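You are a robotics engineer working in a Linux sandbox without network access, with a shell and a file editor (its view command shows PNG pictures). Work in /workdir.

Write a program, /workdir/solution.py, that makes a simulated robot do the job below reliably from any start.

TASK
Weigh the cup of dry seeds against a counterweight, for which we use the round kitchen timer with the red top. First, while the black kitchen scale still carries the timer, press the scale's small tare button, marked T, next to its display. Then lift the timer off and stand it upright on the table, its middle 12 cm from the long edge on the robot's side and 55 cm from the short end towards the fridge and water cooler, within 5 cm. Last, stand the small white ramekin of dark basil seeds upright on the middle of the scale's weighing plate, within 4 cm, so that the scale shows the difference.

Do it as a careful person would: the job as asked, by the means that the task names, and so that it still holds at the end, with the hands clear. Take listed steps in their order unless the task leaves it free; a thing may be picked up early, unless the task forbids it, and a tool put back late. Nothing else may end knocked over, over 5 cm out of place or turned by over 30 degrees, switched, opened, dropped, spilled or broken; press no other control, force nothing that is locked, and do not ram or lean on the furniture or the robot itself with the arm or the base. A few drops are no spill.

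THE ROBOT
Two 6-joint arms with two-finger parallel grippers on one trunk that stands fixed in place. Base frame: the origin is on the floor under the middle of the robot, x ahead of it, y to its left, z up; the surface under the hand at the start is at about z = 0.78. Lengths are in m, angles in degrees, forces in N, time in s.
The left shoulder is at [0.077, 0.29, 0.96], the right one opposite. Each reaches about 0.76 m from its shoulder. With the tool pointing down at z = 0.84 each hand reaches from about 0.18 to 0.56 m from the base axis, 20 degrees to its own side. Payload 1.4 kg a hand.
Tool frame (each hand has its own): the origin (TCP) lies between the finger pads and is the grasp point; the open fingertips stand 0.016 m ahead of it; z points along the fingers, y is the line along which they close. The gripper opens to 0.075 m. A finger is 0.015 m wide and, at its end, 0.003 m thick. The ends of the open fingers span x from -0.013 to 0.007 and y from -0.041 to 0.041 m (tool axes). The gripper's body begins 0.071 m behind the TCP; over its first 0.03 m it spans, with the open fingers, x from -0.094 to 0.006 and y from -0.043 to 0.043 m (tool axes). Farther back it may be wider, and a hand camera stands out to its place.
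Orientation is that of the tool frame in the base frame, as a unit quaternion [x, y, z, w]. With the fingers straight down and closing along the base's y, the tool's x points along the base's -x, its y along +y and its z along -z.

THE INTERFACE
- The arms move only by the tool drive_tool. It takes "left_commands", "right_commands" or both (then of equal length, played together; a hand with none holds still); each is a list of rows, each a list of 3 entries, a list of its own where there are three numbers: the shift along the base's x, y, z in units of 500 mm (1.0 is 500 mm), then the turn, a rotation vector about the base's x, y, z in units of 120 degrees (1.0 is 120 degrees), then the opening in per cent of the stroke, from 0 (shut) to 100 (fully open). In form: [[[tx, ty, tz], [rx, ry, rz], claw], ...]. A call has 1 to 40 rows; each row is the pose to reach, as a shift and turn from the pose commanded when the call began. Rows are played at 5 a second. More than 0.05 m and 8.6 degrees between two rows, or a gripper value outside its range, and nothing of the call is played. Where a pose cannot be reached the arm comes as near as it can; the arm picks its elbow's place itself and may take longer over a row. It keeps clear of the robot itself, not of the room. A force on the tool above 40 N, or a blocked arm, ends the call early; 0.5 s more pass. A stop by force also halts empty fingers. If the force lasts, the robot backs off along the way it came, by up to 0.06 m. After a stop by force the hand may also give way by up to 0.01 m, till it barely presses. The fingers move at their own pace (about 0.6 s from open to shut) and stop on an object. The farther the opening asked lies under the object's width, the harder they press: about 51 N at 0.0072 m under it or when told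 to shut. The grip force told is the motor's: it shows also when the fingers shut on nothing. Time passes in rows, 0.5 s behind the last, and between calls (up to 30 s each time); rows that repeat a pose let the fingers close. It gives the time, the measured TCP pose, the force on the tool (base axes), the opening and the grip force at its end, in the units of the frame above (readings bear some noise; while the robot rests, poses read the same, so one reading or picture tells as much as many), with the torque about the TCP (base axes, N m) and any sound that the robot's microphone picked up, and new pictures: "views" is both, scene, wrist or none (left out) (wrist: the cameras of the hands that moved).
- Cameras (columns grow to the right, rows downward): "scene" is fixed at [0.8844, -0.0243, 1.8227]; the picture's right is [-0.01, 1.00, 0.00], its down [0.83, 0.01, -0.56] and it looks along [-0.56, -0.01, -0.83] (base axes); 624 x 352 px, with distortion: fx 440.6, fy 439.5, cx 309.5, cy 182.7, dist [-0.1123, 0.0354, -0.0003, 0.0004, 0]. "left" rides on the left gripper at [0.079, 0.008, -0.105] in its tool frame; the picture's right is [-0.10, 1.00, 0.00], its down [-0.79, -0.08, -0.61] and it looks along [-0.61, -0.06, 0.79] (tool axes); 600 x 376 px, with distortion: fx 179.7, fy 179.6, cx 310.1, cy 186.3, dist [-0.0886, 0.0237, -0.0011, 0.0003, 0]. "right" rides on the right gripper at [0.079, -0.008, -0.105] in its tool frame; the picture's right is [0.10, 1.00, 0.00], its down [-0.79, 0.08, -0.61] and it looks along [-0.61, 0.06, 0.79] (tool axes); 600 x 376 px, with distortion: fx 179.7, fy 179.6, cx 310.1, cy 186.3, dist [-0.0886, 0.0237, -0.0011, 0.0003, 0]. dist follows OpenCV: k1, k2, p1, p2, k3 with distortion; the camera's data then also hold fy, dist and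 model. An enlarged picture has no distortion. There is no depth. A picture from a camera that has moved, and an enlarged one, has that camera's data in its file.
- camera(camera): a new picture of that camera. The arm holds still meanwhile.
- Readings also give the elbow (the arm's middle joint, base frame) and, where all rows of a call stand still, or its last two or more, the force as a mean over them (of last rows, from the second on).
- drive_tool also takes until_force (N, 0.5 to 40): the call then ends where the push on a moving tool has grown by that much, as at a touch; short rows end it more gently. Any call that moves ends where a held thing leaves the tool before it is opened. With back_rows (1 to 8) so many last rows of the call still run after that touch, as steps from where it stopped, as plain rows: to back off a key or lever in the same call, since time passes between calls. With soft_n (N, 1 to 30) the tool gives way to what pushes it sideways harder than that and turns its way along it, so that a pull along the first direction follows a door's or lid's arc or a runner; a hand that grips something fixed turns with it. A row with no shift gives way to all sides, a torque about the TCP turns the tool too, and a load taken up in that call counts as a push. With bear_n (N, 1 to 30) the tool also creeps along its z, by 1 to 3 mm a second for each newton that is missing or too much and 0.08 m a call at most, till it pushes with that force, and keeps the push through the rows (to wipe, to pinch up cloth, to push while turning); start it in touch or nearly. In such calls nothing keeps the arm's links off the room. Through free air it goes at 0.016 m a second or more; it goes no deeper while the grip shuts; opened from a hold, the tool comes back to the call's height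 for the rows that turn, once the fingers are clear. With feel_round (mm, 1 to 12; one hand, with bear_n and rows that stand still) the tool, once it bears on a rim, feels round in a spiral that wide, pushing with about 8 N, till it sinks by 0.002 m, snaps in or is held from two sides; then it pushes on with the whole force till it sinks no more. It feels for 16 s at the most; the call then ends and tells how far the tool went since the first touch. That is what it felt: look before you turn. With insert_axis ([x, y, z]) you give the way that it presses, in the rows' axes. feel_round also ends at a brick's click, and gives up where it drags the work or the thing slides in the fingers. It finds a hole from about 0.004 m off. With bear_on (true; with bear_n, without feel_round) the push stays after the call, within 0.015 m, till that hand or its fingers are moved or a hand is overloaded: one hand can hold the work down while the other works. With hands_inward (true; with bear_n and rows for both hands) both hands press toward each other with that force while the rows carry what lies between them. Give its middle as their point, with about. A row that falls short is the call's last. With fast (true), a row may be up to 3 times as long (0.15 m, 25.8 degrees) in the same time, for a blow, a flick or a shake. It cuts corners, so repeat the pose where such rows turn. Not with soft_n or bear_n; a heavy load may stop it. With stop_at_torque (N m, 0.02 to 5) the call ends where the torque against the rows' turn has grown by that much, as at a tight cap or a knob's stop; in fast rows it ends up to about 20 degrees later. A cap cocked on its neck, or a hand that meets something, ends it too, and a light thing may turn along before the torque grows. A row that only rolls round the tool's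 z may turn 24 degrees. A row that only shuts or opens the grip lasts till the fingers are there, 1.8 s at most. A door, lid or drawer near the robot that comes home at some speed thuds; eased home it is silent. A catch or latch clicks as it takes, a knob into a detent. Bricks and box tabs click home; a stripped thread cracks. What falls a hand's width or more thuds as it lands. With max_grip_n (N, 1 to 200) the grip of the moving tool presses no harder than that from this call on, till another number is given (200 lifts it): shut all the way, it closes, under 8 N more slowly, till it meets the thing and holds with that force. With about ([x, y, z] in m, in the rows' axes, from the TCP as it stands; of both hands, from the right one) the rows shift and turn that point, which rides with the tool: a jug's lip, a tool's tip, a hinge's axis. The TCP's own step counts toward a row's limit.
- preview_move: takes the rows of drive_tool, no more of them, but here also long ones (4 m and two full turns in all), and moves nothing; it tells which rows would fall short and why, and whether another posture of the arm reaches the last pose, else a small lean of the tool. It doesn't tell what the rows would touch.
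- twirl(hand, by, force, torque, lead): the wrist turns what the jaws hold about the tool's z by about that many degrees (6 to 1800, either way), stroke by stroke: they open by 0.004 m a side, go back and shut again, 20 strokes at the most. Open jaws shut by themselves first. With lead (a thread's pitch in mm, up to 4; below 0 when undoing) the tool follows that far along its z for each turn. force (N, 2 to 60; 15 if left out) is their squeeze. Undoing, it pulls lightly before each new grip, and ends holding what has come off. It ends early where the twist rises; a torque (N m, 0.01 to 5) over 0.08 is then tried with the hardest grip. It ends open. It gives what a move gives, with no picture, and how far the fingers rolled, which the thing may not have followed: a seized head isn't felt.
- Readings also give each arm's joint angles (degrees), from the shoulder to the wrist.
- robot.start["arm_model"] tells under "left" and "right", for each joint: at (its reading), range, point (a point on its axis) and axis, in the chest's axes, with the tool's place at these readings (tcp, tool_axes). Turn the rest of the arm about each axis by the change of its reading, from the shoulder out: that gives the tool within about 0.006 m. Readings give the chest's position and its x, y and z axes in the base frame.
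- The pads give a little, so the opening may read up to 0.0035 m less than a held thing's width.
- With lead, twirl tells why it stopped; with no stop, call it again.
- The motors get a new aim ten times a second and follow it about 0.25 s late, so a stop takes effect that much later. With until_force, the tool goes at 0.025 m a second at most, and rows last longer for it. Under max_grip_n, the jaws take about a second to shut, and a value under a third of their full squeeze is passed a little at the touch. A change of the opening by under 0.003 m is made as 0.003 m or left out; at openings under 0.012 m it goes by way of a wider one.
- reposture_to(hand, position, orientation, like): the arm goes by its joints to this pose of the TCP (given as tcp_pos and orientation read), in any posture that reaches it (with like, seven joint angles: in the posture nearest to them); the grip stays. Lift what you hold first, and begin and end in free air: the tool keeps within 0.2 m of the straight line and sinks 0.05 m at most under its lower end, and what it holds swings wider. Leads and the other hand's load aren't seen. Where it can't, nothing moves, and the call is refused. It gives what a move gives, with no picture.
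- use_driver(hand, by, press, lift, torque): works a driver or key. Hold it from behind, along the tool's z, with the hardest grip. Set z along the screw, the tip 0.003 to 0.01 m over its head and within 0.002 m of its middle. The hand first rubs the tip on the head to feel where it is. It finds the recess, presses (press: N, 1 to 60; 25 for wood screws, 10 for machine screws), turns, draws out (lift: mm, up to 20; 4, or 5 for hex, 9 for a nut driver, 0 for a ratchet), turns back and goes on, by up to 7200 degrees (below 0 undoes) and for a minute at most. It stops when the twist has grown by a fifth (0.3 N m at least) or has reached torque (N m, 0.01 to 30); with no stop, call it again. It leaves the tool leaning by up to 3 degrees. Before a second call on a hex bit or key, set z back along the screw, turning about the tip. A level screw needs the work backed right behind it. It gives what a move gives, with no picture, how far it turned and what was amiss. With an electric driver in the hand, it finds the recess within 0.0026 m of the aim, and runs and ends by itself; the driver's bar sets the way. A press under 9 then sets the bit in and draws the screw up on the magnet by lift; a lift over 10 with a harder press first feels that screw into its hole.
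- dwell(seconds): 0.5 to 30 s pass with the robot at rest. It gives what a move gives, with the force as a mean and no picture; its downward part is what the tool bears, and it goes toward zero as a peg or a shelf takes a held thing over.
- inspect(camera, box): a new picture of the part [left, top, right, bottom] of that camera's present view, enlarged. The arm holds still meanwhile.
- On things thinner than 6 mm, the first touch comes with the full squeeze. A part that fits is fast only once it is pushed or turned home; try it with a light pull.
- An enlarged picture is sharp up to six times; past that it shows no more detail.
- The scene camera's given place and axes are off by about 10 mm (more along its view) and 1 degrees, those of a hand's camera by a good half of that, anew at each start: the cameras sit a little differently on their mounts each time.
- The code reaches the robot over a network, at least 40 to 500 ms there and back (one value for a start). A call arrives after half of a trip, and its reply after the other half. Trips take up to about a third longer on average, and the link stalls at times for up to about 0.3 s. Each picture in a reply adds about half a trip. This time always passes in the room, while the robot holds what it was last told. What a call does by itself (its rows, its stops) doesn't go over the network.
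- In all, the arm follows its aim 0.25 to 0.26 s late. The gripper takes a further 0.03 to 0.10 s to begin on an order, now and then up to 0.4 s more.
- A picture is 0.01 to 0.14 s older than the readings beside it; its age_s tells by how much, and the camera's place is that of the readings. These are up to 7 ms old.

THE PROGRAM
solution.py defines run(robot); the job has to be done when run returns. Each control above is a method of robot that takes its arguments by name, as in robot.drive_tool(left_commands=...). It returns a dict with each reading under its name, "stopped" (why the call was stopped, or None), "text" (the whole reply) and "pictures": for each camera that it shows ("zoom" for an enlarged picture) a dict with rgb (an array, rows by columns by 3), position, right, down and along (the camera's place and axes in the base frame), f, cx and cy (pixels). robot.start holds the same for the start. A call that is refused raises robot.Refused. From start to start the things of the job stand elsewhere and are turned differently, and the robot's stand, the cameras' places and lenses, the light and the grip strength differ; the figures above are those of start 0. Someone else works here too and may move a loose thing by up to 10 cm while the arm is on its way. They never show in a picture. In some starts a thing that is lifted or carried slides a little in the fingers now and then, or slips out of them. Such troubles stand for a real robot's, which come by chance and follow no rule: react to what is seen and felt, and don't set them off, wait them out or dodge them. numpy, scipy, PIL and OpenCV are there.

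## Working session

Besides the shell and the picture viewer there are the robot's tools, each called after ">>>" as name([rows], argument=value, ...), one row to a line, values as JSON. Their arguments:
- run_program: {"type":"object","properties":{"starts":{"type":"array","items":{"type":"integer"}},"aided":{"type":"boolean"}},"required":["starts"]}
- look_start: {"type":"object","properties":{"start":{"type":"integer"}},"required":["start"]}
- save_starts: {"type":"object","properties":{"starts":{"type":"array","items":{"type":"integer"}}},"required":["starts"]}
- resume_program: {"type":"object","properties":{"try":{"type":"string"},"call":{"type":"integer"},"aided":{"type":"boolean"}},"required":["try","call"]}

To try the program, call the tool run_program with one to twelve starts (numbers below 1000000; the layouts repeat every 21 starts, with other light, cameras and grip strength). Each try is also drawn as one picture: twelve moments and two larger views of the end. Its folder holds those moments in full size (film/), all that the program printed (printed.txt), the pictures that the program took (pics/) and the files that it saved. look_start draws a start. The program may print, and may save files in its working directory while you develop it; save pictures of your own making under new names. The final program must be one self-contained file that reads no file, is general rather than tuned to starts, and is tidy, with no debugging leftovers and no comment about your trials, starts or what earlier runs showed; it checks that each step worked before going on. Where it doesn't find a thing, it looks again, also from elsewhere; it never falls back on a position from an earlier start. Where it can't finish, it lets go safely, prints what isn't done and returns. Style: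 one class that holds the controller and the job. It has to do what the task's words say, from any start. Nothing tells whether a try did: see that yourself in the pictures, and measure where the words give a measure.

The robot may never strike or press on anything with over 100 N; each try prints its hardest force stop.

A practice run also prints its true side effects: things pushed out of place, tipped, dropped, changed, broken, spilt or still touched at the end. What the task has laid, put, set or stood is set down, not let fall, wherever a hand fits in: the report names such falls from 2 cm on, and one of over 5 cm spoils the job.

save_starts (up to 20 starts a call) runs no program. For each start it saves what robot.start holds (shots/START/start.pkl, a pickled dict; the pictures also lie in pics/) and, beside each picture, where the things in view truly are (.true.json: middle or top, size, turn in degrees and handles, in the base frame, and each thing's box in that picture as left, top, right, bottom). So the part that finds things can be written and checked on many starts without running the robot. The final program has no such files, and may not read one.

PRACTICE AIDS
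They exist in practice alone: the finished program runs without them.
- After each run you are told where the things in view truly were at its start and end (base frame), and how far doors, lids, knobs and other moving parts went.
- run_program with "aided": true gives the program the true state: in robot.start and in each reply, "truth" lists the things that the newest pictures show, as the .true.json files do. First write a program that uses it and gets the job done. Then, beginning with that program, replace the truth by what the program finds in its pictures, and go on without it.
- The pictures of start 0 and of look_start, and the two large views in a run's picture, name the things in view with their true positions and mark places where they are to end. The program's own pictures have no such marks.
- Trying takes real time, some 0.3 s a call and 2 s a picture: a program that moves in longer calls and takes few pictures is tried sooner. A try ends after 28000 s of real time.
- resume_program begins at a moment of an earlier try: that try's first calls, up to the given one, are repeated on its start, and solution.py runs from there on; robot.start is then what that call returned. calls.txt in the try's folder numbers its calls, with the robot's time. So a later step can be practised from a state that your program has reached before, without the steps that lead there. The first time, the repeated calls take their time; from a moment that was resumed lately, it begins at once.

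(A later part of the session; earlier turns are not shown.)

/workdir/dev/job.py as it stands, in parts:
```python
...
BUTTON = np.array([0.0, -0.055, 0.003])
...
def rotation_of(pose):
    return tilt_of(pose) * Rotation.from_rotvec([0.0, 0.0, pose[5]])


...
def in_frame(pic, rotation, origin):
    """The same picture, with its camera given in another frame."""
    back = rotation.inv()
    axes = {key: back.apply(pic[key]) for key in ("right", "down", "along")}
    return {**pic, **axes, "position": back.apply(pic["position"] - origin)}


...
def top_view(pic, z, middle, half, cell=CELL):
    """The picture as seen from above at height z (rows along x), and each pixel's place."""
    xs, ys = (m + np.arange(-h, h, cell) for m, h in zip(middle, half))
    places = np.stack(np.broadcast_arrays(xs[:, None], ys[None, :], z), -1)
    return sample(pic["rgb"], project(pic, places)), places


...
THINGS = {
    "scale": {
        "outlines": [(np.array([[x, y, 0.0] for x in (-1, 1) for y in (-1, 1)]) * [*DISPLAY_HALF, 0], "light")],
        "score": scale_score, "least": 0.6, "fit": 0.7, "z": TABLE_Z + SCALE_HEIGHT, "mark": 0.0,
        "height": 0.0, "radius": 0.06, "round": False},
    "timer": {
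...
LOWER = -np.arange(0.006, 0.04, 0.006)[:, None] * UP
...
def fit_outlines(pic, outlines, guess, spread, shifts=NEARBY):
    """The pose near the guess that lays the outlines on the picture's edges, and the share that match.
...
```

View /workdir/dev/a.png

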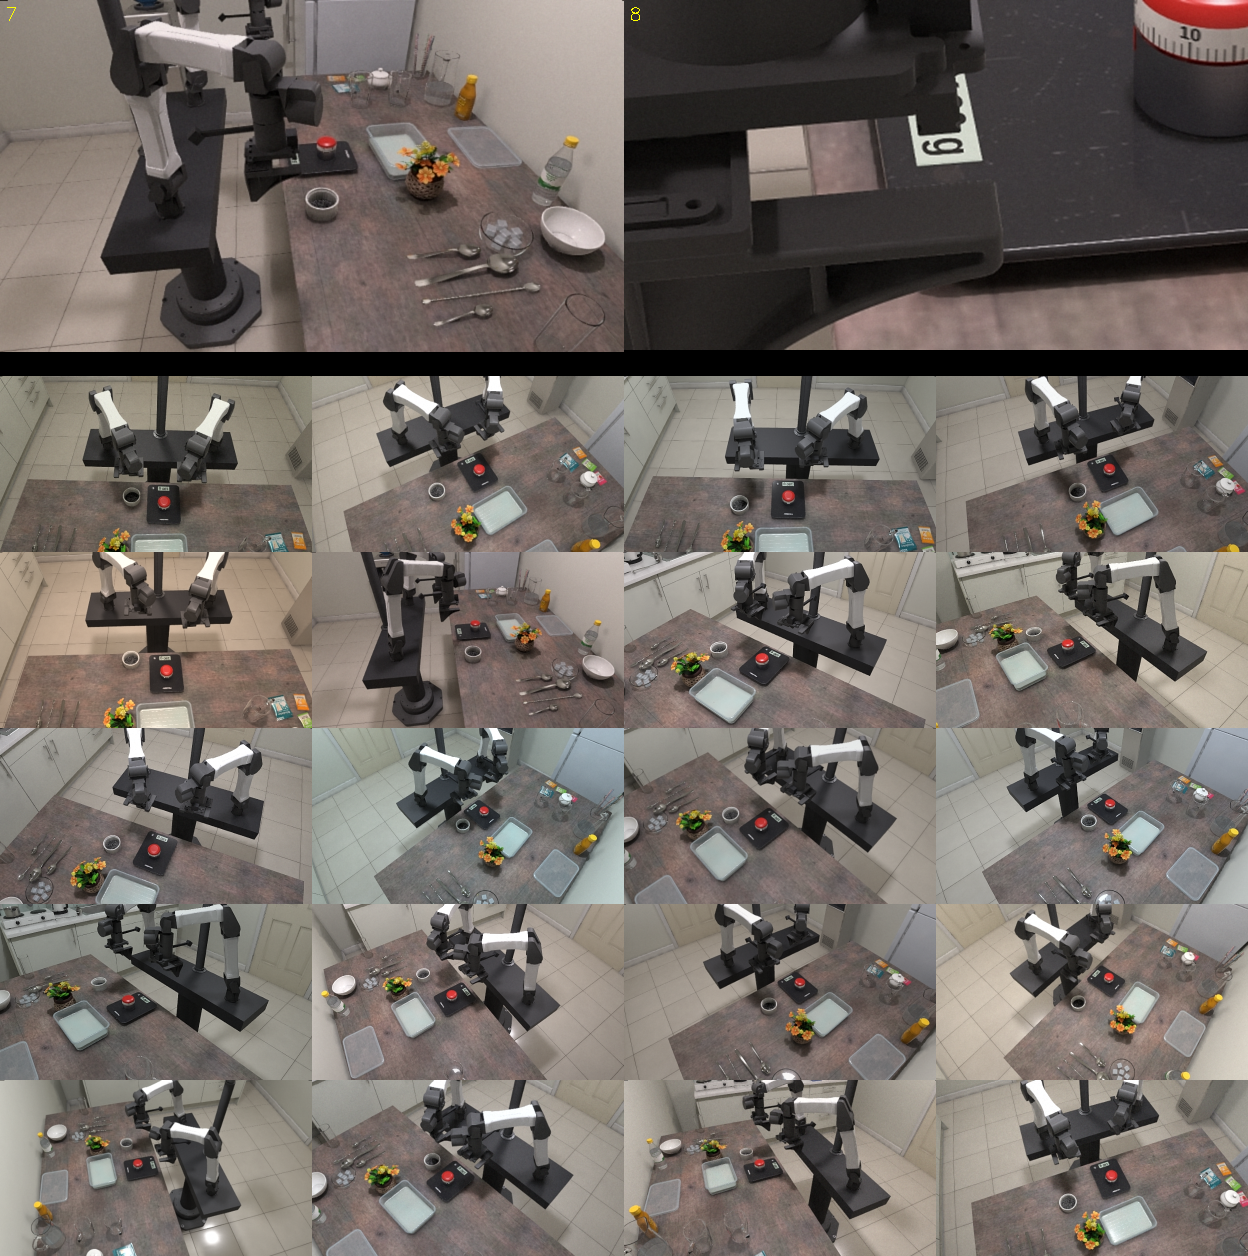

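```bash
cd /workdir; sed -n '/^5[0-9] /,$p' runs/007_start3/trace.txt | grep -v "scene find" | cut -c1-215 | awk 'NR<=75 || (NR>=118 && NR<=150)'; python3 - <<'E'
import pickle,numpy as np
for k in range(20):
    s=pickle.load(open(f'shots/{k}/start.pkl','rb')); p=s['pictures']['scene']; print(k,np.round(p['position'],2),round(p['f']),end=' | ')
E
```

```text
50 t52.9 move<home_in<pick l d[-2.6 0.7 -16.0] p[0.3929 -0.0404 0.9026] F[3.9 -3.2 0.1] w0.0749 g0 ti[0.409 -0.034 0.815] t0 me[0.447 -0.234 0.803] t0  
52 left follow<home_in<pick timer [0.4026 -0.0504 0.8105] [-3.8 -4.3 -0.0] q0.00 guess [0.403 -0.05 0.81]
54 left search_near<home_in<pick timer [0.4613 -0.0917 0.8116] [2.8 1.8 -0.0] q0.60 guess [0.516 -0.146 0.789]
55 left search_near<home_in<pick timer [0.4521 -0.0828 0.8155] [-3.6 -4.2 -0.0] q1.00 guess [0.472 -0.104 0.789]
56 t57.0 move<home_in<pick l d[49.4 -33.6 12.4] p[0.4403 -0.0757 0.922] F[-4.0 4.0 -0.5] w0.0749 g0 ti[0.452 -0.064 0.815] t0 me[0.447 -0.234 0.803] t0  
58 left search_near<home_in<pick timer [0.4543 -0.0839 0.8107] [-3.8 -4.3 -0.0] q1.00 guess [0.457 -0.091 0.789]
59 t59.0 move<home_in<pick l d[2.4 2.3 -21.5] p[0.4435 -0.0751 0.9063] F[-0.6 0.0 1.7] w0.0749 g0 ti[0.452 -0.064 0.815] t0 me[0.447 -0.234 0.803] t0  
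60 t60.1 move<home_in<pick l d[-0.8 1.7 -5.8] p[0.4431 -0.0736 0.8991] F[-2.4 1.8 0.0] w0.0749 g0 ti[0.452 -0.064 0.815] t0 me[0.447 -0.234 0.803] t0  
62 left follow<home_in<pick timer [0.4528 -0.0834 0.8096] [-3.6 -4.4 0.0] q1.00 guess [0.453 -0.082 0.81]
63 t64.4 pick l d[-0.4 -0.9 -63.6] p[0.4439 -0.0754 0.8379] F[0.7 -0.5 1.6] w0.0749 g0 ti[0.452 -0.064 0.815] t0 me[0.447 -0.234 0.803] t0  
65 left follow<pick timer [0.4494 -0.0827 0.8098] [-4.4 -4.9 -0.0] q0.82 guess [0.448 -0.08 0.809]
66 t67.4 grip<pick l d[0.0 0.0 0.0] p[0.443 -0.074 0.8351] F[-4.3 3.8 0.6] w0.0609 g54 ti[0.453 -0.063 0.815] t0 me[0.447 -0.234 0.803] t0  
67 t68.6 move<carry l d[0.3 -0.4 16.1] p[0.4382 -0.07 0.8383] F[-5.3 5.7 -2.1] w0.0609 g54 ti[0.448 -0.058 0.818] t3 me[0.447 -0.234 0.803] t0  
68 t69.7 move<carry l d[5.1 -4.4 12.9] p[0.4422 -0.0726 0.8468] F[-1.4 -0.2 -2.1] w0.0609 g54 ti[0.452 -0.062 0.826] t2 me[0.447 -0.234 0.803] t0  
69 left hanging<carry timer [0.456 -0.0901 0.8133] [0.3 0.3 0.0] q0.94 guess [0.448 -0.081 0.821]
70 t71.5 move<carry l d[-6.5 7.2 13.6] p[0.4362 -0.0665 0.8531] F[-1.4 1.4 -2.9] w0.0609 g54 ti[0.446 -0.055 0.832] t2 me[0.447 -0.234 0.803] t0  
71 t72.6 move<carry l d[-0.5 1.1 7.3] p[0.4366 -0.0652 0.8608] F[3.7 -3.2 -2.6] w0.0609 g54 ti[0.446 -0.055 0.839] t1 me[0.447 -0.234 0.803] t0  
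72 left hanging<carry timer [0.4536 -0.0857 0.8271] [-0.3 -0.8 -0.0] q0.99 guess [0.451 -0.083 0.827]
73 t78.0 move<carry l d[-85.9 231.0 0.4] p[0.3498 0.1641 0.8722] F[3.7 -2.7 -0.9] w0.0609 g54 ti[0.355 0.168 0.855] t0 me[0.447 -0.234 0.803] t0  
74 t79.2 move<carry l d[0.9 1.7 -11.0] p[0.3523 0.1649 0.8664] F[-0.7 -1.2 0.5] w0.0609 g54 ti[0.358 0.169 0.849] t1 me[0.447 -0.234 0.803] t0  
75 t80.3 move<carry l d[-1.6 0.9 -5.2] p[0.3487 0.1669 0.8588] F[-2.7 0.3 -1.2] w0.0609 g53 ti[0.354 0.17 0.842] t1 me[0.447 -0.234 0.803] t0  
76 left hanging<carry timer [0.3721 0.1525 0.8246] [-0.4 -0.3 -0.0] q0.96 guess [0.371 0.153 0.825]
77 t84.1 touch_down<carry l d[0.0 0.0 -47.1] p[0.3517 0.1661 0.8151] F[-0.7 -1.1 1.2] w0.0609 g54 ti[0.357 0.17 0.799] t1 me[0.447 -0.234 0.803] t0  
78 t85.4 grip<let_go l d[0.0 0.0 0.0] p[0.3546 0.165 0.8157] F[0.0 -0.7 0.4] w0.0749 g0 ti[0.357 0.171 0.797] t0 me[0.447 -0.234 0.803] t0  
79 t87.6 move<rise<park<clear_hands l d[0.0 0.0 99.3] p[0.3519 0.1658 0.9085] F[0.3 -0.1 -3.7] w0.0749 g0 ti[0.357 0.171 0.797] t0 me[0.447 -0.234 0.803] t0  
80 t90.3 move<park<clear_hands l d[-71.9 254.2 111.5] p[0.2826 0.4162 1.0244] F[-1.9 -2.3 -1.7] w0.0749 g0 ti[0.357 0.171 0.797] t0 me[0.447 -0.234 0.803] t0  
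83 t94.0 move<home_in<pick l d[68.0 -237.5 -109.4] p[0.3524 0.1831 0.9192] F[-0.1 0.2 1.9] w0.0749 g0 ti[0.357 0.171 0.797] t0 me[0.447 -0.234 0.803] t0  
85 left search_near<home_in<pick timer [0.3676 0.1623 0.7883] [-1.4 -5.1 -0.0] q1.00 guess [0.359 0.165 0.789]
86 t95.9 move<home_in<pick l d[-0.5 -15.8 -41.4] p[0.3528 0.1657 0.88] F[0.1 1.7 2.8] w0.0749 g0 ti[0.357 0.171 0.797] t0 me[0.447 -0.234 0.803] t0  
88 left follow<home_in<pick timer [0.3633 0.1607 0.7882] [-1.4 -4.8 -0.0] q1.00 guess [0.364 0.163 0.788]
89 t100.3 pick l d[-1.3 -0.9 -65.6] p[0.3511 0.1633 0.8132] F[-0.5 1.4 2.6] w0.0749 g0 ti[0.357 0.171 0.797] t0 me[0.447 -0.234 0.803] t0  
91 left follow<pick timer [0.359 0.1616 0.7887] [-1.6 -5.9 -0.0] q0.83 guess [0.358 0.162 0.788]
92 t103.2 grip<pick l d[0.0 0.0 0.0] p[0.351 0.1635 0.8126] F[-0.7 0.2 1.2] w0.0609 g54 ti[0.356 0.17 0.797] t0 me[0.447 -0.234 0.803] t0  
93 t104.5 move<carry l d[0.5 -0.1 16.1] p[0.3405 0.1685 0.8164] F[-2.9 1.5 -3.8] w0.0609 g54 ti[0.345 0.175 0.801] t4 me[0.447 -0.234 0.803] t0  
94 t105.7 move<carry l d[11.0 -5.1 12.3] p[0.3503 0.1633 0.8279] F[2.9 -1.0 -3.1] w0.0609 g54 ti[0.355 0.17 0.812] t2 me[0.447 -0.234 0.803] t0  
95 left hanging<carry timer [0.3681 0.1526 0.7954] [0.3 0.6 -0.0] q0.92 guess [0.358 0.162 0.804]
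96 t107.6 move<carry l d[-8.6 8.9 10.2] p[0.3473 0.1696 0.8429] F[5.4 -4.1 -3.0] w0.0609 g54 ti[0.352 0.174 0.826] t1 me[0.447 -0.234 0.803] t0  
97 t108.7 move<carry l d[-5.6 2.6 -4.8] p[0.3414 0.1731 0.8377] F[-0.5 -0.3 -1.3] w0.0609 g54 ti[0.345 0.177 0.822] t1 me[0.447 -0.234 0.803] t0  
98 left hanging<carry timer [0.3619 0.1598 0.8047] [-0.2 0.1 -0.0] q0.94 guess [0.359 0.162 0.805]
99 t110.3 move<carry l d[11.3 -7.4 1.2] p[0.3517 0.1675 0.8401] F[-5.1 2.6 -2.6] w0.0609 g54 ti[0.356 0.173 0.825] t1 me[0.447 -0.234 0.803] t0  
100 left hanging<carry timer [0.3733 0.1531 0.8074] [-0.7 -0.4 0.0] q0.96 guess [0.372 0.154 0.807]
101 t113.7 touch_down<carry l d[0.0 0.0 -33.1] p[0.3556 0.1647 0.813] F[1.2 -1.3 0.9] w0.0609 g54 ti[0.361 0.171 0.797] t0 me[0.447 -0.234 0.803] t0 TOUCH 
102 t115.3 grip<let_go l d[0.0 0.0 0.0] p[0.3558 0.1647 0.8129] F[-1.3 0.6 1.5] w0.0749 g0 ti[0.361 0.171 0.797] t0 me[0.447 -0.234 0.803] t0  
103 t117.4 move<rise<park<clear_hands l d[0.0 0.0 102.1] p[0.3558 0.1654 0.9091] F[2.8 0.4 -2.4] w0.0749 g0 ti[0.361 0.171 0.797] t0 me[0.447 -0.234 0.803] t0  
104 t120.2 move<park<clear_hands l d[-75.8 254.6 110.9] p[0.2809 0.4152 1.0251] F[-5.5 -2.9 -4.9] w0.0749 g0 ti[0.361 0.171 0.797] t0 me[0.447 -0.234 0.803] t0  
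107 t123.8 move<home_in<pick l d[73.7 -236.3 -110.1] p[0.3564 0.1814 0.9195] F[-1.6 1.6 0.2] w0.0749 g0 ti[0.361 0.171 0.797] t0 me[0.447 -0.234 0.803] t0  
109 left search_near<home_in<pick timer [0.3718 0.1618 0.7883] [-1.4 -5.1 -0.0] q1.00 guess [0.363 0.165 0.789]
110 t125.8 move<home_in<pick l d[-0.6 -14.5 -41.6] p[0.3563 0.1671 0.8783] F[0.8 0.7 2.1] w0.0749 g0 ti[0.361 0.171 0.797] t0 me[0.447 -0.234 0.803] t0  
112 left follow<home_in<pick timer [0.3675 0.1611 0.7883] [-1.4 -4.8 -0.0] q1.00 guess [0.368 0.163 0.788]
113 t130.1 pick l d[-0.5 -1.9 -63.9] p[0.3562 0.1647 0.8137] F[0.6 0.5 1.4] w0.0749 g0 ti[0.361 0.171 0.797] t0 me[0.447 -0.234 0.803] t0  
115 left follow<pick timer [0.3626 0.163 0.7885] [-1.4 -5.8 -0.0] q0.81 guess [0.362 0.163 0.788]
116 t132.8 grip<pick l d[0.0 0.0 0.0] p[0.3559 0.1643 0.8137] F[-1.2 0.8 1.1] w0.0609 g54 ti[0.361 0.171 0.797] t0 me[0.447 -0.234 0.803] t0  
117 t134.1 move<carry l d[0.5 0.0 16.1] p[0.3458 0.1691 0.8176] F[-0.4 -1.1 -5.9] w0.0609 g54 ti[0.349 0.174 0.801] t3 me[0.447 -0.234 0.803] t0  
118 t135.3 move<carry l d[10.6 -4.8 12.2] p[0.3563 0.1633 0.8292] F[3.1 -1.5 -4.8] w0.0609 g54 ti[0.36 0.17 0.812] t2 me[0.447 -0.234 0.803] t0  
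119 left hanging<carry timer [0.3719 0.1529 0.7961] [-0.0 1.1 -0.0] q0.96 guess [0.362 0.162 0.804]
120 t136.9 move<carry l d[-8.9 9.8 9.2] p[0.3534 0.17 0.8428] F[3.1 -2.2 -1.5] w0.0609 g54 ti[0.357 0.175 0.825] t0 me[0.447 -0.234 0.803] t0  
121 t138.1 move<carry l d[-6.0 3.1 -4.4] p[0.3463 0.1743 0.838] F[2.7 -1.6 -1.5] w0.0609 g54 ti[0.349 0.179 0.821] t1 me[0.447 -0.234 0.803] t0  
122 left hanging<carry timer [0.3634 0.1632 0.8043] [-0.2 0.7 -0.0] q0.94 guess [0.362 0.164 0.805]
123 t139.7 move<carry l d[10.0 -10.5 1.3] p[0.356 0.1681 0.8411] F[-5.0 3.3 -1.4] w0.0609 g55 ti[0.36 0.174 0.824] t1 me[0.447 -0.234 0.803] t0  
124 left hanging<carry timer [0.3742 0.1559 0.8068] [-0.2 0.1 -0.0] q0.90 guess [0.373 0.157 0.808]
125 t142.9 touch_down<carry l d[0.0 0.0 -33.0] p[0.3586 0.1661 0.8142] F[-0.2 -0.6 0.0] w0.0609 g53 ti[0.363 0.173 0.797] t0 me[0.447 -0.234 0.803] t0 TOUCH 
126 t144.5 grip<let_go l d[0.0 0.0 0.0] p[0.3586 0.166 0.8142] F[-0.5 0.4 0.2] w0.0749 g0 ti[0.363 0.173 0.797] t0 me[0.447 -0.234 0.803] t0  
127 t146.6 move<rise<park<clear_hands l d[0.0 0.0 100.8] p[0.3568 0.1662 0.9088] F[0.5 0.5 -1.8] w0.0749 g0 ti[0.363 0.173 0.797] t0 me[0.447 -0.234 0.803] t0  
128 t149.4 move<park<clear_hands l d[-76.8 253.8 111.2] p[0.2812 0.4173 1.0249] F[-3.4 -3.4 -2.5] w0.0749 g0 ti[0.363 0.173 0.797] t0 me[0.447 -0.234 0.803] t0  
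131 t153.0 move<home_in<pick l d[76.5 -237.2 -109.9] p[0.3588 0.1843 0.9193] F[1.7 -1.0 1.7] w0.0749 g0 ti[0.363 0.173 0.797] t0 me[0.447 -0.234 0.803] t0  
133 left search_near<home_in<pick timer [0.3742 0.1639 0.7885] [-1.4 -5.1 -0.0] q1.00 guess [0.366 0.166 0.789]
134 t155.0 move<home_in<pick l d[-0.5 -15.5 -41.2] p[0.3591 0.1672 0.877] F[3.6 -0.2 1.1] w0.0749 g0 ti[0.363 0.173 0.797] t0 me[0.447 -0.234 0.803] t0  
136 left follow<home_in<pick timer [0.3698 0.163 0.7885] [-1.3 -4.8 -0.0] q1.00 guess [0.37 0.165 0.788]
137 t159.2 pick l d[-0.9 -0.4 -62.2] p[0.3591 0.1667 0.8158] F[0.5 0.0 3.5] w0.0749 g0 ti[0.363 0.173 0.797] t0 me[0.447 -0.234 0.803] t0  
139 left follow<pick timer [0.3654 0.1645 0.7884] [-1.4 -5.7 -0.0] q0.83 guess [0.365 0.164 0.788]
140 t162.0 grip<pick l d[0.0 0.0 0.0] p[0.3586 0.167 0.8154] F[-1.0 0.6 1.3] w0.0609 g54 ti[0.363 0.173 0.797] t0 me[0.447 -0.234 0.803] t0  
141 t163.2 move<carry l d[0.5 -0.1 16.1] p[0.3478 0.1715 0.8188] F[0.5 0.2 -5.2] w0.0609 g54 ti[0.351 0.178 0.8] t4 me[0.447 -0.234 0.803] t0  
142 t164.4 move<carry l d[11.3 -4.6 12.7] p[0.359 0.1658 0.8303] F[-0.8 0.5 -4.0] w0.0609 g54 ti[0.363 0.172 0.811] t1 me[0.447 -0.234 0.803] t0  
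143 left hanging<carry timer [0.3743 0.1566 0.7949] [0.5 1.3 0.0] q0.93 guess [0.365 0.163 0.803]
144 t166.1 move<carry l d[-8.3 7.6 10.4] p[0.3576 0.1688 0.8466] F[4.6 -3.7 -2.4] w0.0609 g54 ti[0.362 0.173 0.828] t1 me[0.447 -0.234 0.803] t0  
201 t233.1 move<carry r d[-3.2 2.0 15.9] p[0.4376 -0.2219 0.8476] F[0.0 -1.0 -5.3] w0.0059 g54 ti[0.364 0.17 0.797] t0 me[0.433 -0.184 0.833] t0  
202 right hanging<carry ramekin [0.432 -0.1839 0.8124] [-1.4 -0.4 0.0] q0.73 guess [0.432 -0.184 0.813]
203 t237.6 move<carry r d[-17.7 162.9 3.1] p[0.4313 -0.0644 0.8658] F[1.0 -0.7 -0.1] w0.0000 g42 ti[0.364 0.17 0.797] t0 me[0.415 -0.056 0.821] t0 stopped in row 13 (right hand): the held thing left the tool; the co
204 t239.2 grip<let_go<set_down r d[0.0 0.0 0.0] p[0.4311 -0.0643 0.8657] F[0.2 0.1 1.2] w0.0301 g0 ti[0.364 0.17 0.797] t0 me[0.415 -0.056 0.821] t0  
205 t240.7 move<rise<park<clear_hands r d[0.0 0.0 49.3] p[0.4297 -0.0657 0.906] F[0.4 0.4 -2.2] w0.0301 g0 ti[0.364 0.17 0.797] t0 me[0.415 -0.056 0.821] t0  
206 t244.3 move<park<clear_hands r d[-149.7 -354.3 114.0] p[0.2811 -0.4151 1.0282] F[-2.4 2.4 -1.5] w0.0301 g0 ti[0.364 0.17 0.797] t0 me[0.415 -0.056 0.821] t0  
209 t247.9 move<home_in<pick l d[75.0 -236.6 -110.2] p[0.3582 0.1795 0.9176] F[0.4 2.0 3.0] w0.0749 g0 ti[0.364 0.17 0.797] t0 me[0.415 -0.056 0.821] t0  
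211 left search_near<home_in<pick timer [0.3744 0.1614 0.7905] [-1.6 -5.2 -0.0] q1.00 guess [0.368 0.163 0.789]
212 t249.8 move<home_in<pick l d[0.7 -12.8 -38.0] p[0.3583 0.1671 0.8807] F[1.0 -0.5 3.0] w0.0749 g0 ti[0.364 0.17 0.797] t0 me[0.415 -0.056 0.821] t0  
214 left follow<home_in<pick timer [0.3704 0.1608 0.7899] [-1.5 -4.6 -0.0] q1.00 guess [0.371 0.162 0.79]
215 t254.2 pick l d[0.7 -2.2 -65.1] p[0.3604 0.1641 0.8154] F[0.3 1.1 1.8] w0.0749 g0 ti[0.364 0.17 0.797] t0 me[0.415 -0.056 0.821] t0  
217 left follow<pick timer [0.3646 0.1632 0.7902] [-1.7 -5.9 -0.0] q0.82 guess [0.365 0.162 0.789]
218 t257.0 grip<pick l d[0.0 0.0 0.0] p[0.3599 0.1644 0.814] F[-0.7 1.0 1.8] w0.0609 g54 ti[0.365 0.171 0.797] t0 me[0.415 -0.056 0.821] t0  
219 t258.1 move<carry l d[0.5 -0.1 16.1] p[0.3492 0.169 0.8176] F[-0.4 0.8 -6.0] w0.0609 g54 ti[0.352 0.176 0.8] t4 me[0.415 -0.056 0.821] t0  
220 t259.3 move<carry l d[11.2 -4.7 12.5] p[0.361 0.1626 0.8295] F[3.8 -1.2 -4.0] w0.0609 g54 ti[0.365 0.169 0.812] t2 me[0.415 -0.056 0.821] t0  
221 left hanging<carry timer [0.378 0.153 0.7989] [0.6 1.4 0.0] q0.89 guess [0.365 0.162 0.806]
222 t261.2 move<carry l d[-13.2 10.0 8.4] p[0.3527 0.1691 0.8427] F[6.7 -3.5 -3.5] w0.0609 g55 ti[0.356 0.174 0.825] t1 me[0.415 -0.056 0.821] t0  
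223 t262.4 move<carry l d[-4.9 3.5 -4.8] p[0.346 0.1738 0.8374] F[1.5 -2.6 -2.3] w0.0609 g54 ti[0.349 0.178 0.82] t1 me[0.415 -0.056 0.821] t0  
224 left hanging<carry timer [0.367 0.1615 0.8068] [-0.2 -0.1 -0.0] q0.92 guess [0.363 0.164 0.807]
225 t264.0 move<carry l d[6.1 -8.7 1.1] p[0.3514 0.1692 0.8414] F[-2.7 0.9 -1.2] w0.0609 g54 ti[0.355 0.175 0.824] t1 me[0.415 -0.056 0.821] t0  
226 t265.1 move<carry l d[0.7 -4.1 -2.9] p[0.3515 0.1651 0.837] F[-1.6 3.2 -3.6] w0.0609 g54 ti[0.355 0.172 0.82] t2 me[0.415 -0.056 0.821] t0  
227 left hanging<carry timer [0.373 0.1512 0.8055] [-0.3 0.6 -0.0] q0.89 guess [0.372 0.152 0.806]
228 t268.5 touch_down<carry l d[0.0 0.0 -29.7] p[0.3583 0.1624 0.8145] F[1.6 -1.1 -1.6] w0.0609 g54 ti[0.363 0.168 0.798] t1 me[0.415 -0.056 0.821] t0 TOUCH 
229 t270.0 grip<let_go l d[0.0 0.0 0.0] p[0.3566 0.1633 0.8135] F[-1.0 0.1 -0.4] w0.0749 g0 ti[0.363 0.169 0.797] t0 me[0.415 -0.056 0.821] t0  
230 t272.2 move<rise<park<clear_hands l d[0.0 0.0 101.5] p[0.3557 0.1642 0.9101] F[-0.4 0.4 -4.3] w0.0749 g0 ti[0.363 0.169 0.797] t0 me[0.415 -0.056 0.821] t0  
231 t274.9 move<park<clear_hands l d[-75.7 255.8 109.9] p[0.2818 0.4161 1.0252] F[-5.7 -2.6 -4.0] w0.0749 g0 ti[0.363 0.169 0.797] t0 me[0.415 -0.056 0.821] t0  
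238 t282.1 move<home_in<pick r d[156.4 324.7 -113.8] p[0.4355 -0.0944 0.9152] F[-3.3 -2.5 -0.7] w0.0301 g0 ti[0.363 0.169 0.797] t0 me[0.415 -0.056 0.821] t0  
240 right search_near<home_in<pick ramekin [0.4164 -0.0546 0.8016] [-0.7 -1.3 0.0] q0.99 guess [0.418 -0.05 0.789]
241 t284.3 move<home_in<pick r d[-1.3 4.4 -39.1] p[0.4379 -0.0893 0.8809] F[-1.1 -2.0 1.8] w0.0301 g0 ti[0.363 0.169 0.797] t0 me[0.415 -0.056 0.821] t0  
242 t285.5 move<home_in<pick r d[-3.7 -0.7 -4.8] p[0.4354 -0.0884 0.8774] F[0.7 0.0 1.6] w0.0301 g0 ti[0.363 0.169 0.797] t0 me[0.415 -0.056 0.821] t0  
244 right follow<home_in<pick ramekin [0.4154 -0.0537 0.8008] [-0.7 -1.4 0.0] q0.95 guess [0.416 -0.054 0.802]
245 t288.8 pick r d[-1.4 -1.2 -40.1] p[0.4329 -0.0894 0.8363] F[0.1 0.3 0.2] w0.0301 g0 ti[0.363 0.169 0.797] t0 me[0.415 -0.056 0.821] t0  
247 right follow<pick ramekin [0.4144 -0.0542 0.8001] [-0.8 -1.3 0.0] q0.69 guess [0.414 -0.053 0.801]
0 [ 0.88 -0.02  1.82] 441 | 1 [ 0.88 -0.31  1.81] 388 | 2 [ 0.95 -0.11  1.78] 441 | 3 [ 0.94 -0.39  1.71] 398 | 4 [ 1.02 -0.06  1.79] 441 | 5 [ 0.31 -0.98  1.46] 358 | 6 [0.96 0.48 1.58] 441 | 7 [0.83 0.71 1.49] 411 | 8 [0.93 0.2  1.79] 441 | 9 [ 0.81 -0.58  1.7 ] 326 | 10 [0.81 0.48 1.73] 438 | 11 [ 0.97 -0.63  1.61] 351 | 12 [0.88 0.69 1.47] 415 | 13 [0.67 0.59 1.74] 370 | 14 [ 0.97 -0.58  1.61] 362 | 15 [ 0.76 -0.6   1.75] 335 | 16 [0.57 0.86 2.  ] 437 | 17 [0.76 0.45 1.75] 427 | 18 [0.65 0.75 1.5 ] 359 | 19 [ 0.91 -0.3   1.81] 408 | 
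```

```bash
cd /workdir; grep -E "scene|measure_goal" runs/007_start3/trace.txt | cut -c1-200 | head -14; for s in 4 6 7 8; do grep -E "scene|measure_goal" runs/007_start$s/trace.txt | cut -c1-170 | awk 'NR==1 || /timer_goal/; {a[NR]=$0} END{for(i=NR-2;i<=NR;i++)print a[i]}'; done
```

```text
8 scene find scale [0.2906 -0.0383 0.7965] [-0.3 0.4 -0.6] q1.00 guess [0.29 -0.04 0.798] shows_mark=True
10 scene find ramekin [0.4418 -0.2452 0.7885] [-0.2 -0.1 0.0] q0.99 guess [0.442 -0.246 0.789]
12 scene tare scale [0.2907 -0.0384 0.7965] [-0.3 0.4 -0.6] q1.00 guess [0.29 -0.04 0.798] shows_mark=True
14 scene find<tare timer [0.3934 -0.0387 0.7937] [0.1 0.9 0.0] q1.00 guess [0.39 -0.038 0.789]
34 scene press_tare<tare scale [0.2908 -0.0384 0.7966] [-0.3 0.4 -0.6] q1.00 guess [0.29 -0.04 0.798] shows_mark=True
36 scene tare scale [0.2965 -0.024 0.8003] [-0.3 0.4 -0.7] q1.00 guess [0.294 -0.024 0.798] shows_mark=True
38 scene find<tare timer [0.3992 -0.0243 0.7975] [0.1 0.9 -0.0] q1.00 guess [0.394 -0.022 0.789]
40 left measure_goal scale [0.3098 -0.0006 0.7726] [4.1 -1.7 0.7] q1.00 guess [0.301 0.03 0.798] shows_mark=True timer_goal=[ 0.07171903  0.17794926 -0.018     ]
42 scene find timer [0.3992 -0.0243 0.7975] [0.1 0.9 0.0] q1.00 guess [0.394 -0.022 0.789]
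82 scene find timer [0.3548 0.177 0.7784] [0.5 1.1 0.0] q1.00 guess [0.364 0.168 0.789]
106 scene find timer [0.3588 0.1772 0.7783] [0.5 1.0 -0.0] q1.00 guess [0.368 0.168 0.789]
130 scene find timer [0.3619 0.1784 0.7791] [0.4 1.0 0.0] q1.00 guess [0.37 0.17 0.789]
154 scene find timer [0.3603 0.1772 0.7774] [0.4 1.1 0.0] q1.00 guess [0.37 0.168 0.789]
179 scene find timer [0.3627 0.1767 0.7786] [0.4 0.9 0.0] q1.00 guess [0.37 0.166 0.789]
8 scene find scale [0.3958 0.0176 0.7901] [0.0 0.2 -0.2] q1.00 guess [0.398 0.016 0.798] shows_mark=True
41 left measure_goal scale [0.396 0.0283 0.799] [1.3 -2.0 -1.1] q1.00 guess [0.396 0.027 0.798] shows_mark=True timer_goal=[ 0.06977597  0.17595657 -0.018     ]
111 scene find timer [0.4683 0.2109 0.7773] [0.1 0.2 0.0] q1.00 guess [0.476 0.206 0.789]
113 scene find scale [0.3976 0.0251 0.8011] [0.0 0.0 -0.2] q1.00 guess [0.394 0.024 0.798] shows_mark=True
115 scene find ramekin [0.5102 0.0292 0.8098] [-0.2 -0.3 0.0] q0.98 guess [0.5 0.03 0.789]
8 scene find scale [0.2966 -0.0297 0.7845] [0.5 -0.1 0.9] q1.00 guess [0.308 -0.022 0.798] shows_mark=True
40 left measure_goal scale [0.3035 -0.015 0.7901] [1.8 -0.2 0.6] q1.00 guess [0.301 -0.006 0.798] shows_mark=True timer_goal=[ 0.07162759  0.17593188 -0.018     ]
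113 scene find timer [0.356 0.1525 0.778] [-0.2 0.9 0.0] q1.00 guess [0.368 0.158 0.789]
115 scene find scale [0.2986 -0.0322 0.797] [0.4 -0.0 1.0] q1.00 guess [0.3 -0.036 0.798] shows_mark=True
117 scene find ramekin [0.4126 -0.0213 0.8067] [0.4 -0.6 0.0] q0.97 guess [0.4 -0.034 0.789]
8 scene find scale [0.3492 -0.0182 0.7841] [0.3 -0.6 -0.3] q1.00 guess [0.36 -0.006 0.798] shows_mark=True
40 left measure_goal scale [0.3592 -0.0232 0.8046] [0.1 -0.5 1.2] q1.00 guess [0.362 -0.033 0.798] shows_mark=True timer_goal=[ 0.06941742  0.17428725 -0.018     ]
118 scene find timer [0.4047 0.1581 0.7817] [-0.7 0.2 0.0] q1.00 guess [0.412 0.164 0.789]
120 scene find scale [0.3477 -0.0294 0.7991] [0.2 -0.4 -0.2] q1.00 guess [0.348 -0.032 0.798] shows_mark=True
122 scene find ramekin [0.4608 -0.0166 0.8107] [0.8 -0.7 -0.0] q0.99 guess [0.448 -0.044 0.789]
8 scene find scale [0.3445 -0.0084 0.789] [0.6 0.3 -0.3] q1.00 guess [0.35 -0.008 0.798] shows_mark=True
43 left measure_goal scale [0.3236 -0.0245 0.8005] [0.4 -2.3 -4.5] q1.00 guess [0.323 -0.029 0.798] shows_mark=True timer_goal=[ 0.07010004  0.18201866 -0.018     ]
111 scene find timer [0.4062 0.1635 0.7811] [0.6 0.2 -0.0] q1.00 guess [0.412 0.162 0.789]
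113 scene find scale [0.3494 -0.0294 0.7984] [0.6 0.4 -0.4] q1.00 guess [0.348 -0.032 0.798] shows_mark=True
115 scene find ramekin [0.4616 -0.0277 0.8091] [0.8 0.1 -0.0] q0.99 guess [0.454 -0.034 0.789]
```

```bash
cd /workdir/dev; cat > t_gamma.py <<'E'
import sys,glob,pickle,numpy as np,cv2,job
from job import *
np.set_printoptions(precision=1,suppress=True,linewidth=200)
orig=job.colour_image
def mk(g):
    def f(rgb,colour):
        if colour=='red': return orig(rgb,colour)
        im=(rgb.astype(np.float32).mean(-1)/255)**g*255/g*1.5
        return cv2.GaussianBlur(im*(1 if colour=='light' else -1),(0,0),1.0)
    return f
for run in sorted(glob.glob('../runs/00[67]_*')):
    log,fits=pickle.load(open(run+'/log.pkl','rb')); o=''
    for g in (1,2.2):
        job.colour_image=orig if g==1 else mk(g)
        for i,nm,pic,gs,S,v,q,line in fits:
            if 'measure_goal' in line and q>.8:
                w,q2=fit_outlines(pic,THINGS[nm]['outlines'],gs,S)
                p=in_frame(pic,rotation_of(w),w[:3]); o+=' g%.1f h%.1f q%.2f'%(g,p['position'][2]*1000,q2)
                wide=dict(log[i-1][2]['pictures']['left']); 
                for k in('position',): pass
        z={}
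        for i,nm,pic,gs,S,v,q,line in fits:
            if ' scene ' in line and q>.8 and nm not in z and i<42:
                w,q2=fit_outlines(pic,THINGS[nm]['outlines'],gs,S); z[nm]=(w[2]-(.78 if nm=='ramekin' else .798))*1000
        o+=' '+' '.join('%s %.0f'%(k[:3],x) for k,x in z.items())+' |'
    print(run[-10:],o)
E
python3 t_gamma.py
```

```text
006_start1  g1.0 h318.4 q1.00 sca -3 tim -5 | g2.2 h321.6 q1.00 sca -7 tim -5 |
006_start2  g1.0 h320.9 q1.00 sca -2 tim -3 ram 15 | g2.2 h323.8 q1.00 sca -4 tim -3 ram 15 |
006_start3  g1.0 h322.4 q1.00 sca -1 tim -4 ram 13 | g2.2 h324.9 q1.00 sca -4 tim -4 ram 13 |
007_start3  g1.0 h323.1 q1.00 sca -2 ram 8 tim -4 | g2.2 h325.6 q1.00 sca -4 ram 8 tim -4 |
007_start4  g1.0 h320.5 q1.00 sca -8 ram -1 tim -11 | g2.2 h323.9 q1.00 sca -11 ram -1 tim -11 |
007_start5  ram 7 tim -0 | ram 6 tim -0 |
007_start6  g1.0 h330.0 q1.00 sca -14 ram -9 tim -16 | g2.2 h334.5 q1.00 sca -15 ram -9 tim -16 |
007_start7  g1.0 h324.9 q1.00 sca -14 ram -4 tim -14 | g2.2 h329.8 q1.00 sca -16 ram -5 tim -14 |
007_start8  g1.0 h328.3 q1.00 sca -9 ram -3 tim -9 | g2.2 h331.2 q1.00 sca -10 ram -3 tim -9 |
```

```bash
cd /workdir/dev; cat > t_hang.py <<'E'
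import sys,glob,pickle,numpy as np,cv2,job
from job import *
np.set_printoptions(precision=1,suppress=True,linewidth=200)
tiles=[]
for run in sorted(glob.glob('../runs/007_*')):
    log,fits=pickle.load(open(run+'/log.pkl','rb')); base=None; n=0
    for i,nm,pic,gs,S,v,q,line in fits:
        if nm=='scale' and q>.9 and n<4 and ('follow' in line or n==0 or 'goal' in line):
            n+=1; p=in_frame(pic,rotation_of(v),v[:3]); tiles.append(np.nan_to_num(top_view(p,BUTTON[2],BUTTON[:2],(.012,.012),.00016)[0])[::-1,::-1].astype(np.uint8)[:150,:150])
        if 'hanging' not in line:
            base=None; continue
        j=max(k for k in range(i) if log[k][0]=='drive_tool'); r=log[j][2]; h='left' if 'left_commands' in log[j][1] else 'right'
        tool=Rotation.from_quat(r[h+'_orientation']); o=np.array(r[h+'_tcp_pos']); T=[t for t in r['truth'] if t['name'].endswith(nm)][0]
        if base is None:
            base=tool.inv().apply(gs[:3]-o); g0=max(k for k in range(i) if log[k][0]=='drive_tool' and log[k][2][h+'_width']<.07 and log[k-1][0]!='drive_tool' and np.abs(log[k][1].get(h+'_commands',[[[1]]])[0][0]).sum()==0)
            r0=log[g0][2]; d0=r0[h+'_tcp_pos'][2]-[t for t in r0['truth'] if t['name'].endswith(nm)][0]['centre'][2]
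        g=np.r_[o+tool.apply(base),gs[3:]]; out=''
        for sp in(1e-4,0.01):
            w,q2=fit_outlines(pic,THINGS[nm]['outlines'],g,np.array([.003,.003,.03,sp,sp,1e-4]),LOWER); out+=' | %s q%.2f'%((w-g)[:3]*1000,q2)
        if i<130 or nm=='ramekin': print(run[-6:],i,nm,'true %.0f'%((d0-(o[2]-T['centre'][2]))*1000),out)
while len(tiles)%8: tiles.append(np.zeros_like(tiles[0]))
cv2.imwrite('a.png',np.vstack([np.hstack(tiles[i:i+8]) for i in range(0,len(tiles),8)])[:,:,::-1])
E
python3 t_hang.py; python3 -c "
import pickle;s=pickle.load(open('../shots/0/start.pkl','rb'));print(s['arm_model']['left']['range'])"
```

```text
start3 69 timer true -1  | [  1.2   0.6 -16.2] q0.54 | [  0.5   1.4 -16. ] q0.53
start3 72 timer true -2  | [  1.    0.3 -15.8] q0.51 | [  0.3   1.3 -15.6] q0.51
start3 76 timer true 3  | [ 1.7  0.1 -0.4] q0.92 | [ 2.5  0.1 -0.4] q0.96
start3 95 timer true -0  | [ 0.4 -0.5 -0.6] q0.82 | [ 0.7 -0.9 -0.7] q0.82
start3 98 timer true -0  | [-0.1 -0.8 -0.5] q0.83 | [ 0.7 -1.2 -0.5] q0.85
start3 100 timer true 0  | [ 0.4 -1.  -0.5] q0.87 | [ 0.8 -1.3 -0.5] q0.89
start3 119 timer true -1  | [ 0.6 -0.4  0.1] q0.85 | [ 1.  -0.6  0. ] q0.85
start3 122 timer true -0  | [ 0.2 -0.2 -0.2] q0.85 | [ 0.9 -0.2 -0.2] q0.85
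start3 124 timer true -0  | [ 0.1 -1.  -0.7] q0.85 | [ 0.6 -1.3 -0.8] q0.85
start3 198 ramekin true -1  | [ 1.5 -1.8 -0.4] q0.76 | [ 1.5 -1.6 -0.8] q0.71
start3 200 ramekin true -1  | [ 2.  -1.1 -0.7] q0.72 | [ 1.9 -0.9 -1. ] q0.72
start3 202 ramekin true -2  | [ 2.2 -1.4 -0.9] q0.74 | [ 2.  -1.3 -1.2] q0.73
start3 252 ramekin true -2  | [ 0.9 -1.  -0.2] q0.75 | [ 0.9 -1.2 -0.5] q0.72
start3 255 ramekin true -2  | [ 0.8 -0.8 -0.5] q0.72 | [ 0.8 -1.  -0.8] q0.70
start4 62 timer true -1  | [ 0.9 -2.  -0.7] q0.86 | [ 0.4 -1.3 -0.7] q0.85
start4 64 timer true -1  | [ 1.7 -2.2 -0.6] q0.74 | [ 1.2 -1.5 -0.6] q0.72
start4 67 timer true 1  | [ 2.3 -3.7 -0.6] q0.81 | [ 0.5 -2.8 -0.4] q0.81
start4 69 timer true 2  | [ 0.6 -2.9 -0.4] q0.92 | [ 0.2 -2.4 -0.3] q0.93
start4 71 timer true 1  | [ 0.4 -2.7 -0.6] q0.93 | [-0.1 -2.1 -0.5] q0.93
start4 96 ramekin true -1  | [2.  2.1 0.4] q0.76 | [2.1 1.9 0. ] q0.72
start4 99 ramekin true -1  | [1.9 1.9 0.1] q0.70 | [ 1.9  1.6 -0.3] q0.72
start4 102 ramekin true -1  | [ 1.9  2.2 -0.5] q0.74 | [ 1.9  1.8 -0.8] q0.71
start4 105 ramekin true -3  | [1.8 2.3 0. ] q0.74 | [ 1.9  2.  -0.2] q0.72
start5 33 timer true -1  | [ 0.2  0.6 -0.4] q0.85 | [ 0.2  0.5 -0.4] q0.85
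start5 36 timer true -0  | [-0.2  0.3  0.1] q0.90 | [-0.   0.3  0.1] q0.89
start5 38 timer true -1  | [ 0.2  1.1 -0.6] q0.89 | [-0.1  0.8 -0.5] q0.89
start5 40 timer true -45  | [  0.9  -0.4 -37.2] q0.18 | [  0.9  -0.4 -37.2] q0.17
start5 42 timer true -45  | [  1.7   0.6 -38. ] q0.25 | [  2.3   0.7 -38.6] q0.22
start5 44 timer true -46  | [  0.7   0.2 -37.5] q0.15 | [  0.8   0.7 -38. ] q0.15
start6 61 timer true -0  | [-0.7 -1.2 -0.1] q0.69 | [-0.4 -1.8 -0.2] q0.72
start6 64 timer true -1  | [ 0.8 -1.8 -1.1] q0.76 | [ 0.5 -1.6 -1. ] q0.75
start6 68 timer true 3  | [ 0.4 -1.6 -0.6] q0.92 | [ 0.8 -1.4 -0.6] q0.92
start6 98 ramekin true -1  | [ 0.2 -3.4  1. ] q0.71 | [ 0.2 -2.8  0.7] q0.72
start6 101 ramekin true -1  | [ 0.9 -2.7  0.9] q0.77 | [ 0.7 -2.2  0.6] q0.76
start6 104 ramekin true -1  | [ 0.8 -2.8  0.9] q0.77 | [ 0.6 -2.3  0.6] q0.78
start6 107 ramekin true -3  | [ 1.8 -2.3  0.6] q0.77 | [ 1.5 -2.1  0.2] q0.74
start7 70 timer true -2  | [ 1.4  1.3 -0.5] q0.81 | [ 1.5  1.4 -0.5] q0.81
start7 73 timer true -0  | [ 2.1  0.5 -0.8] q0.85 | [ 1.6  0.9 -0.7] q0.85
start7 74 timer true -0  | [ 2.2  0.4 -0.8] q0.86 | [ 1.9  0.4 -0.8] q0.86
start7 77 timer true 2  | [ 0.4  1.4 -0.3] q0.86 | [ 2.   1.1 -0.6] q0.87
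start7 103 ramekin true -1  | [ 2.1 -1.   0.9] q0.71 | [ 2.2 -0.4  0.3] q0.69
start7 106 ramekin true -0  | [ 2.7 -1.   0.7] q0.71 | [ 2.6 -0.3  0.1] q0.72
start7 109 ramekin true -1  | [ 2.6 -0.7  0.7] q0.70 | [ 2.5 -0.1  0.2] q0.70
start7 112 ramekin true -2  | [2.8 0.  0.9] q0.68 | [2.4 0.8 0.1] q0.70
start8 64 timer true -2  | [ 0.5 -0.3 -0.4] q0.85 | [ 0.7 -0.1 -0.4] q0.83
start8 68 timer true -0  | [ 0.7 -1.2 -0.5] q0.74 | [ 0.4 -0.6 -0.5] q0.74
start8 70 timer true 1  | [ 1.  -1.1 -0.2] q0.90 | [ 1.1 -0.4 -0.1] q0.92
start8 96 ramekin true -2  | [ 1.8  0.5 -0.6] q0.74 | [ 1.6  0.2 -0.8] q0.74
start8 99 ramekin true -1  | [ 2.2  1.1 -1. ] q0.69 | [ 2.1  0.8 -1.3] q0.74
start8 101 ramekin true -2  | [ 1.9  0.8 -0.8] q0.69 | [ 1.7  0.3 -0.9] q0.72
start8 105 ramekin true -2  | [ 1.1  0.5 -1.5] q0.58 | [ 0.9  0.1 -2. ] q0.72
[[-148.0, 173.0], [-88.0, 118.0], [0.0, 0.0], [2.0, 175.0], [-88.0, 88.0], [2.0, 178.0], [-118.0, 118.0]]
```

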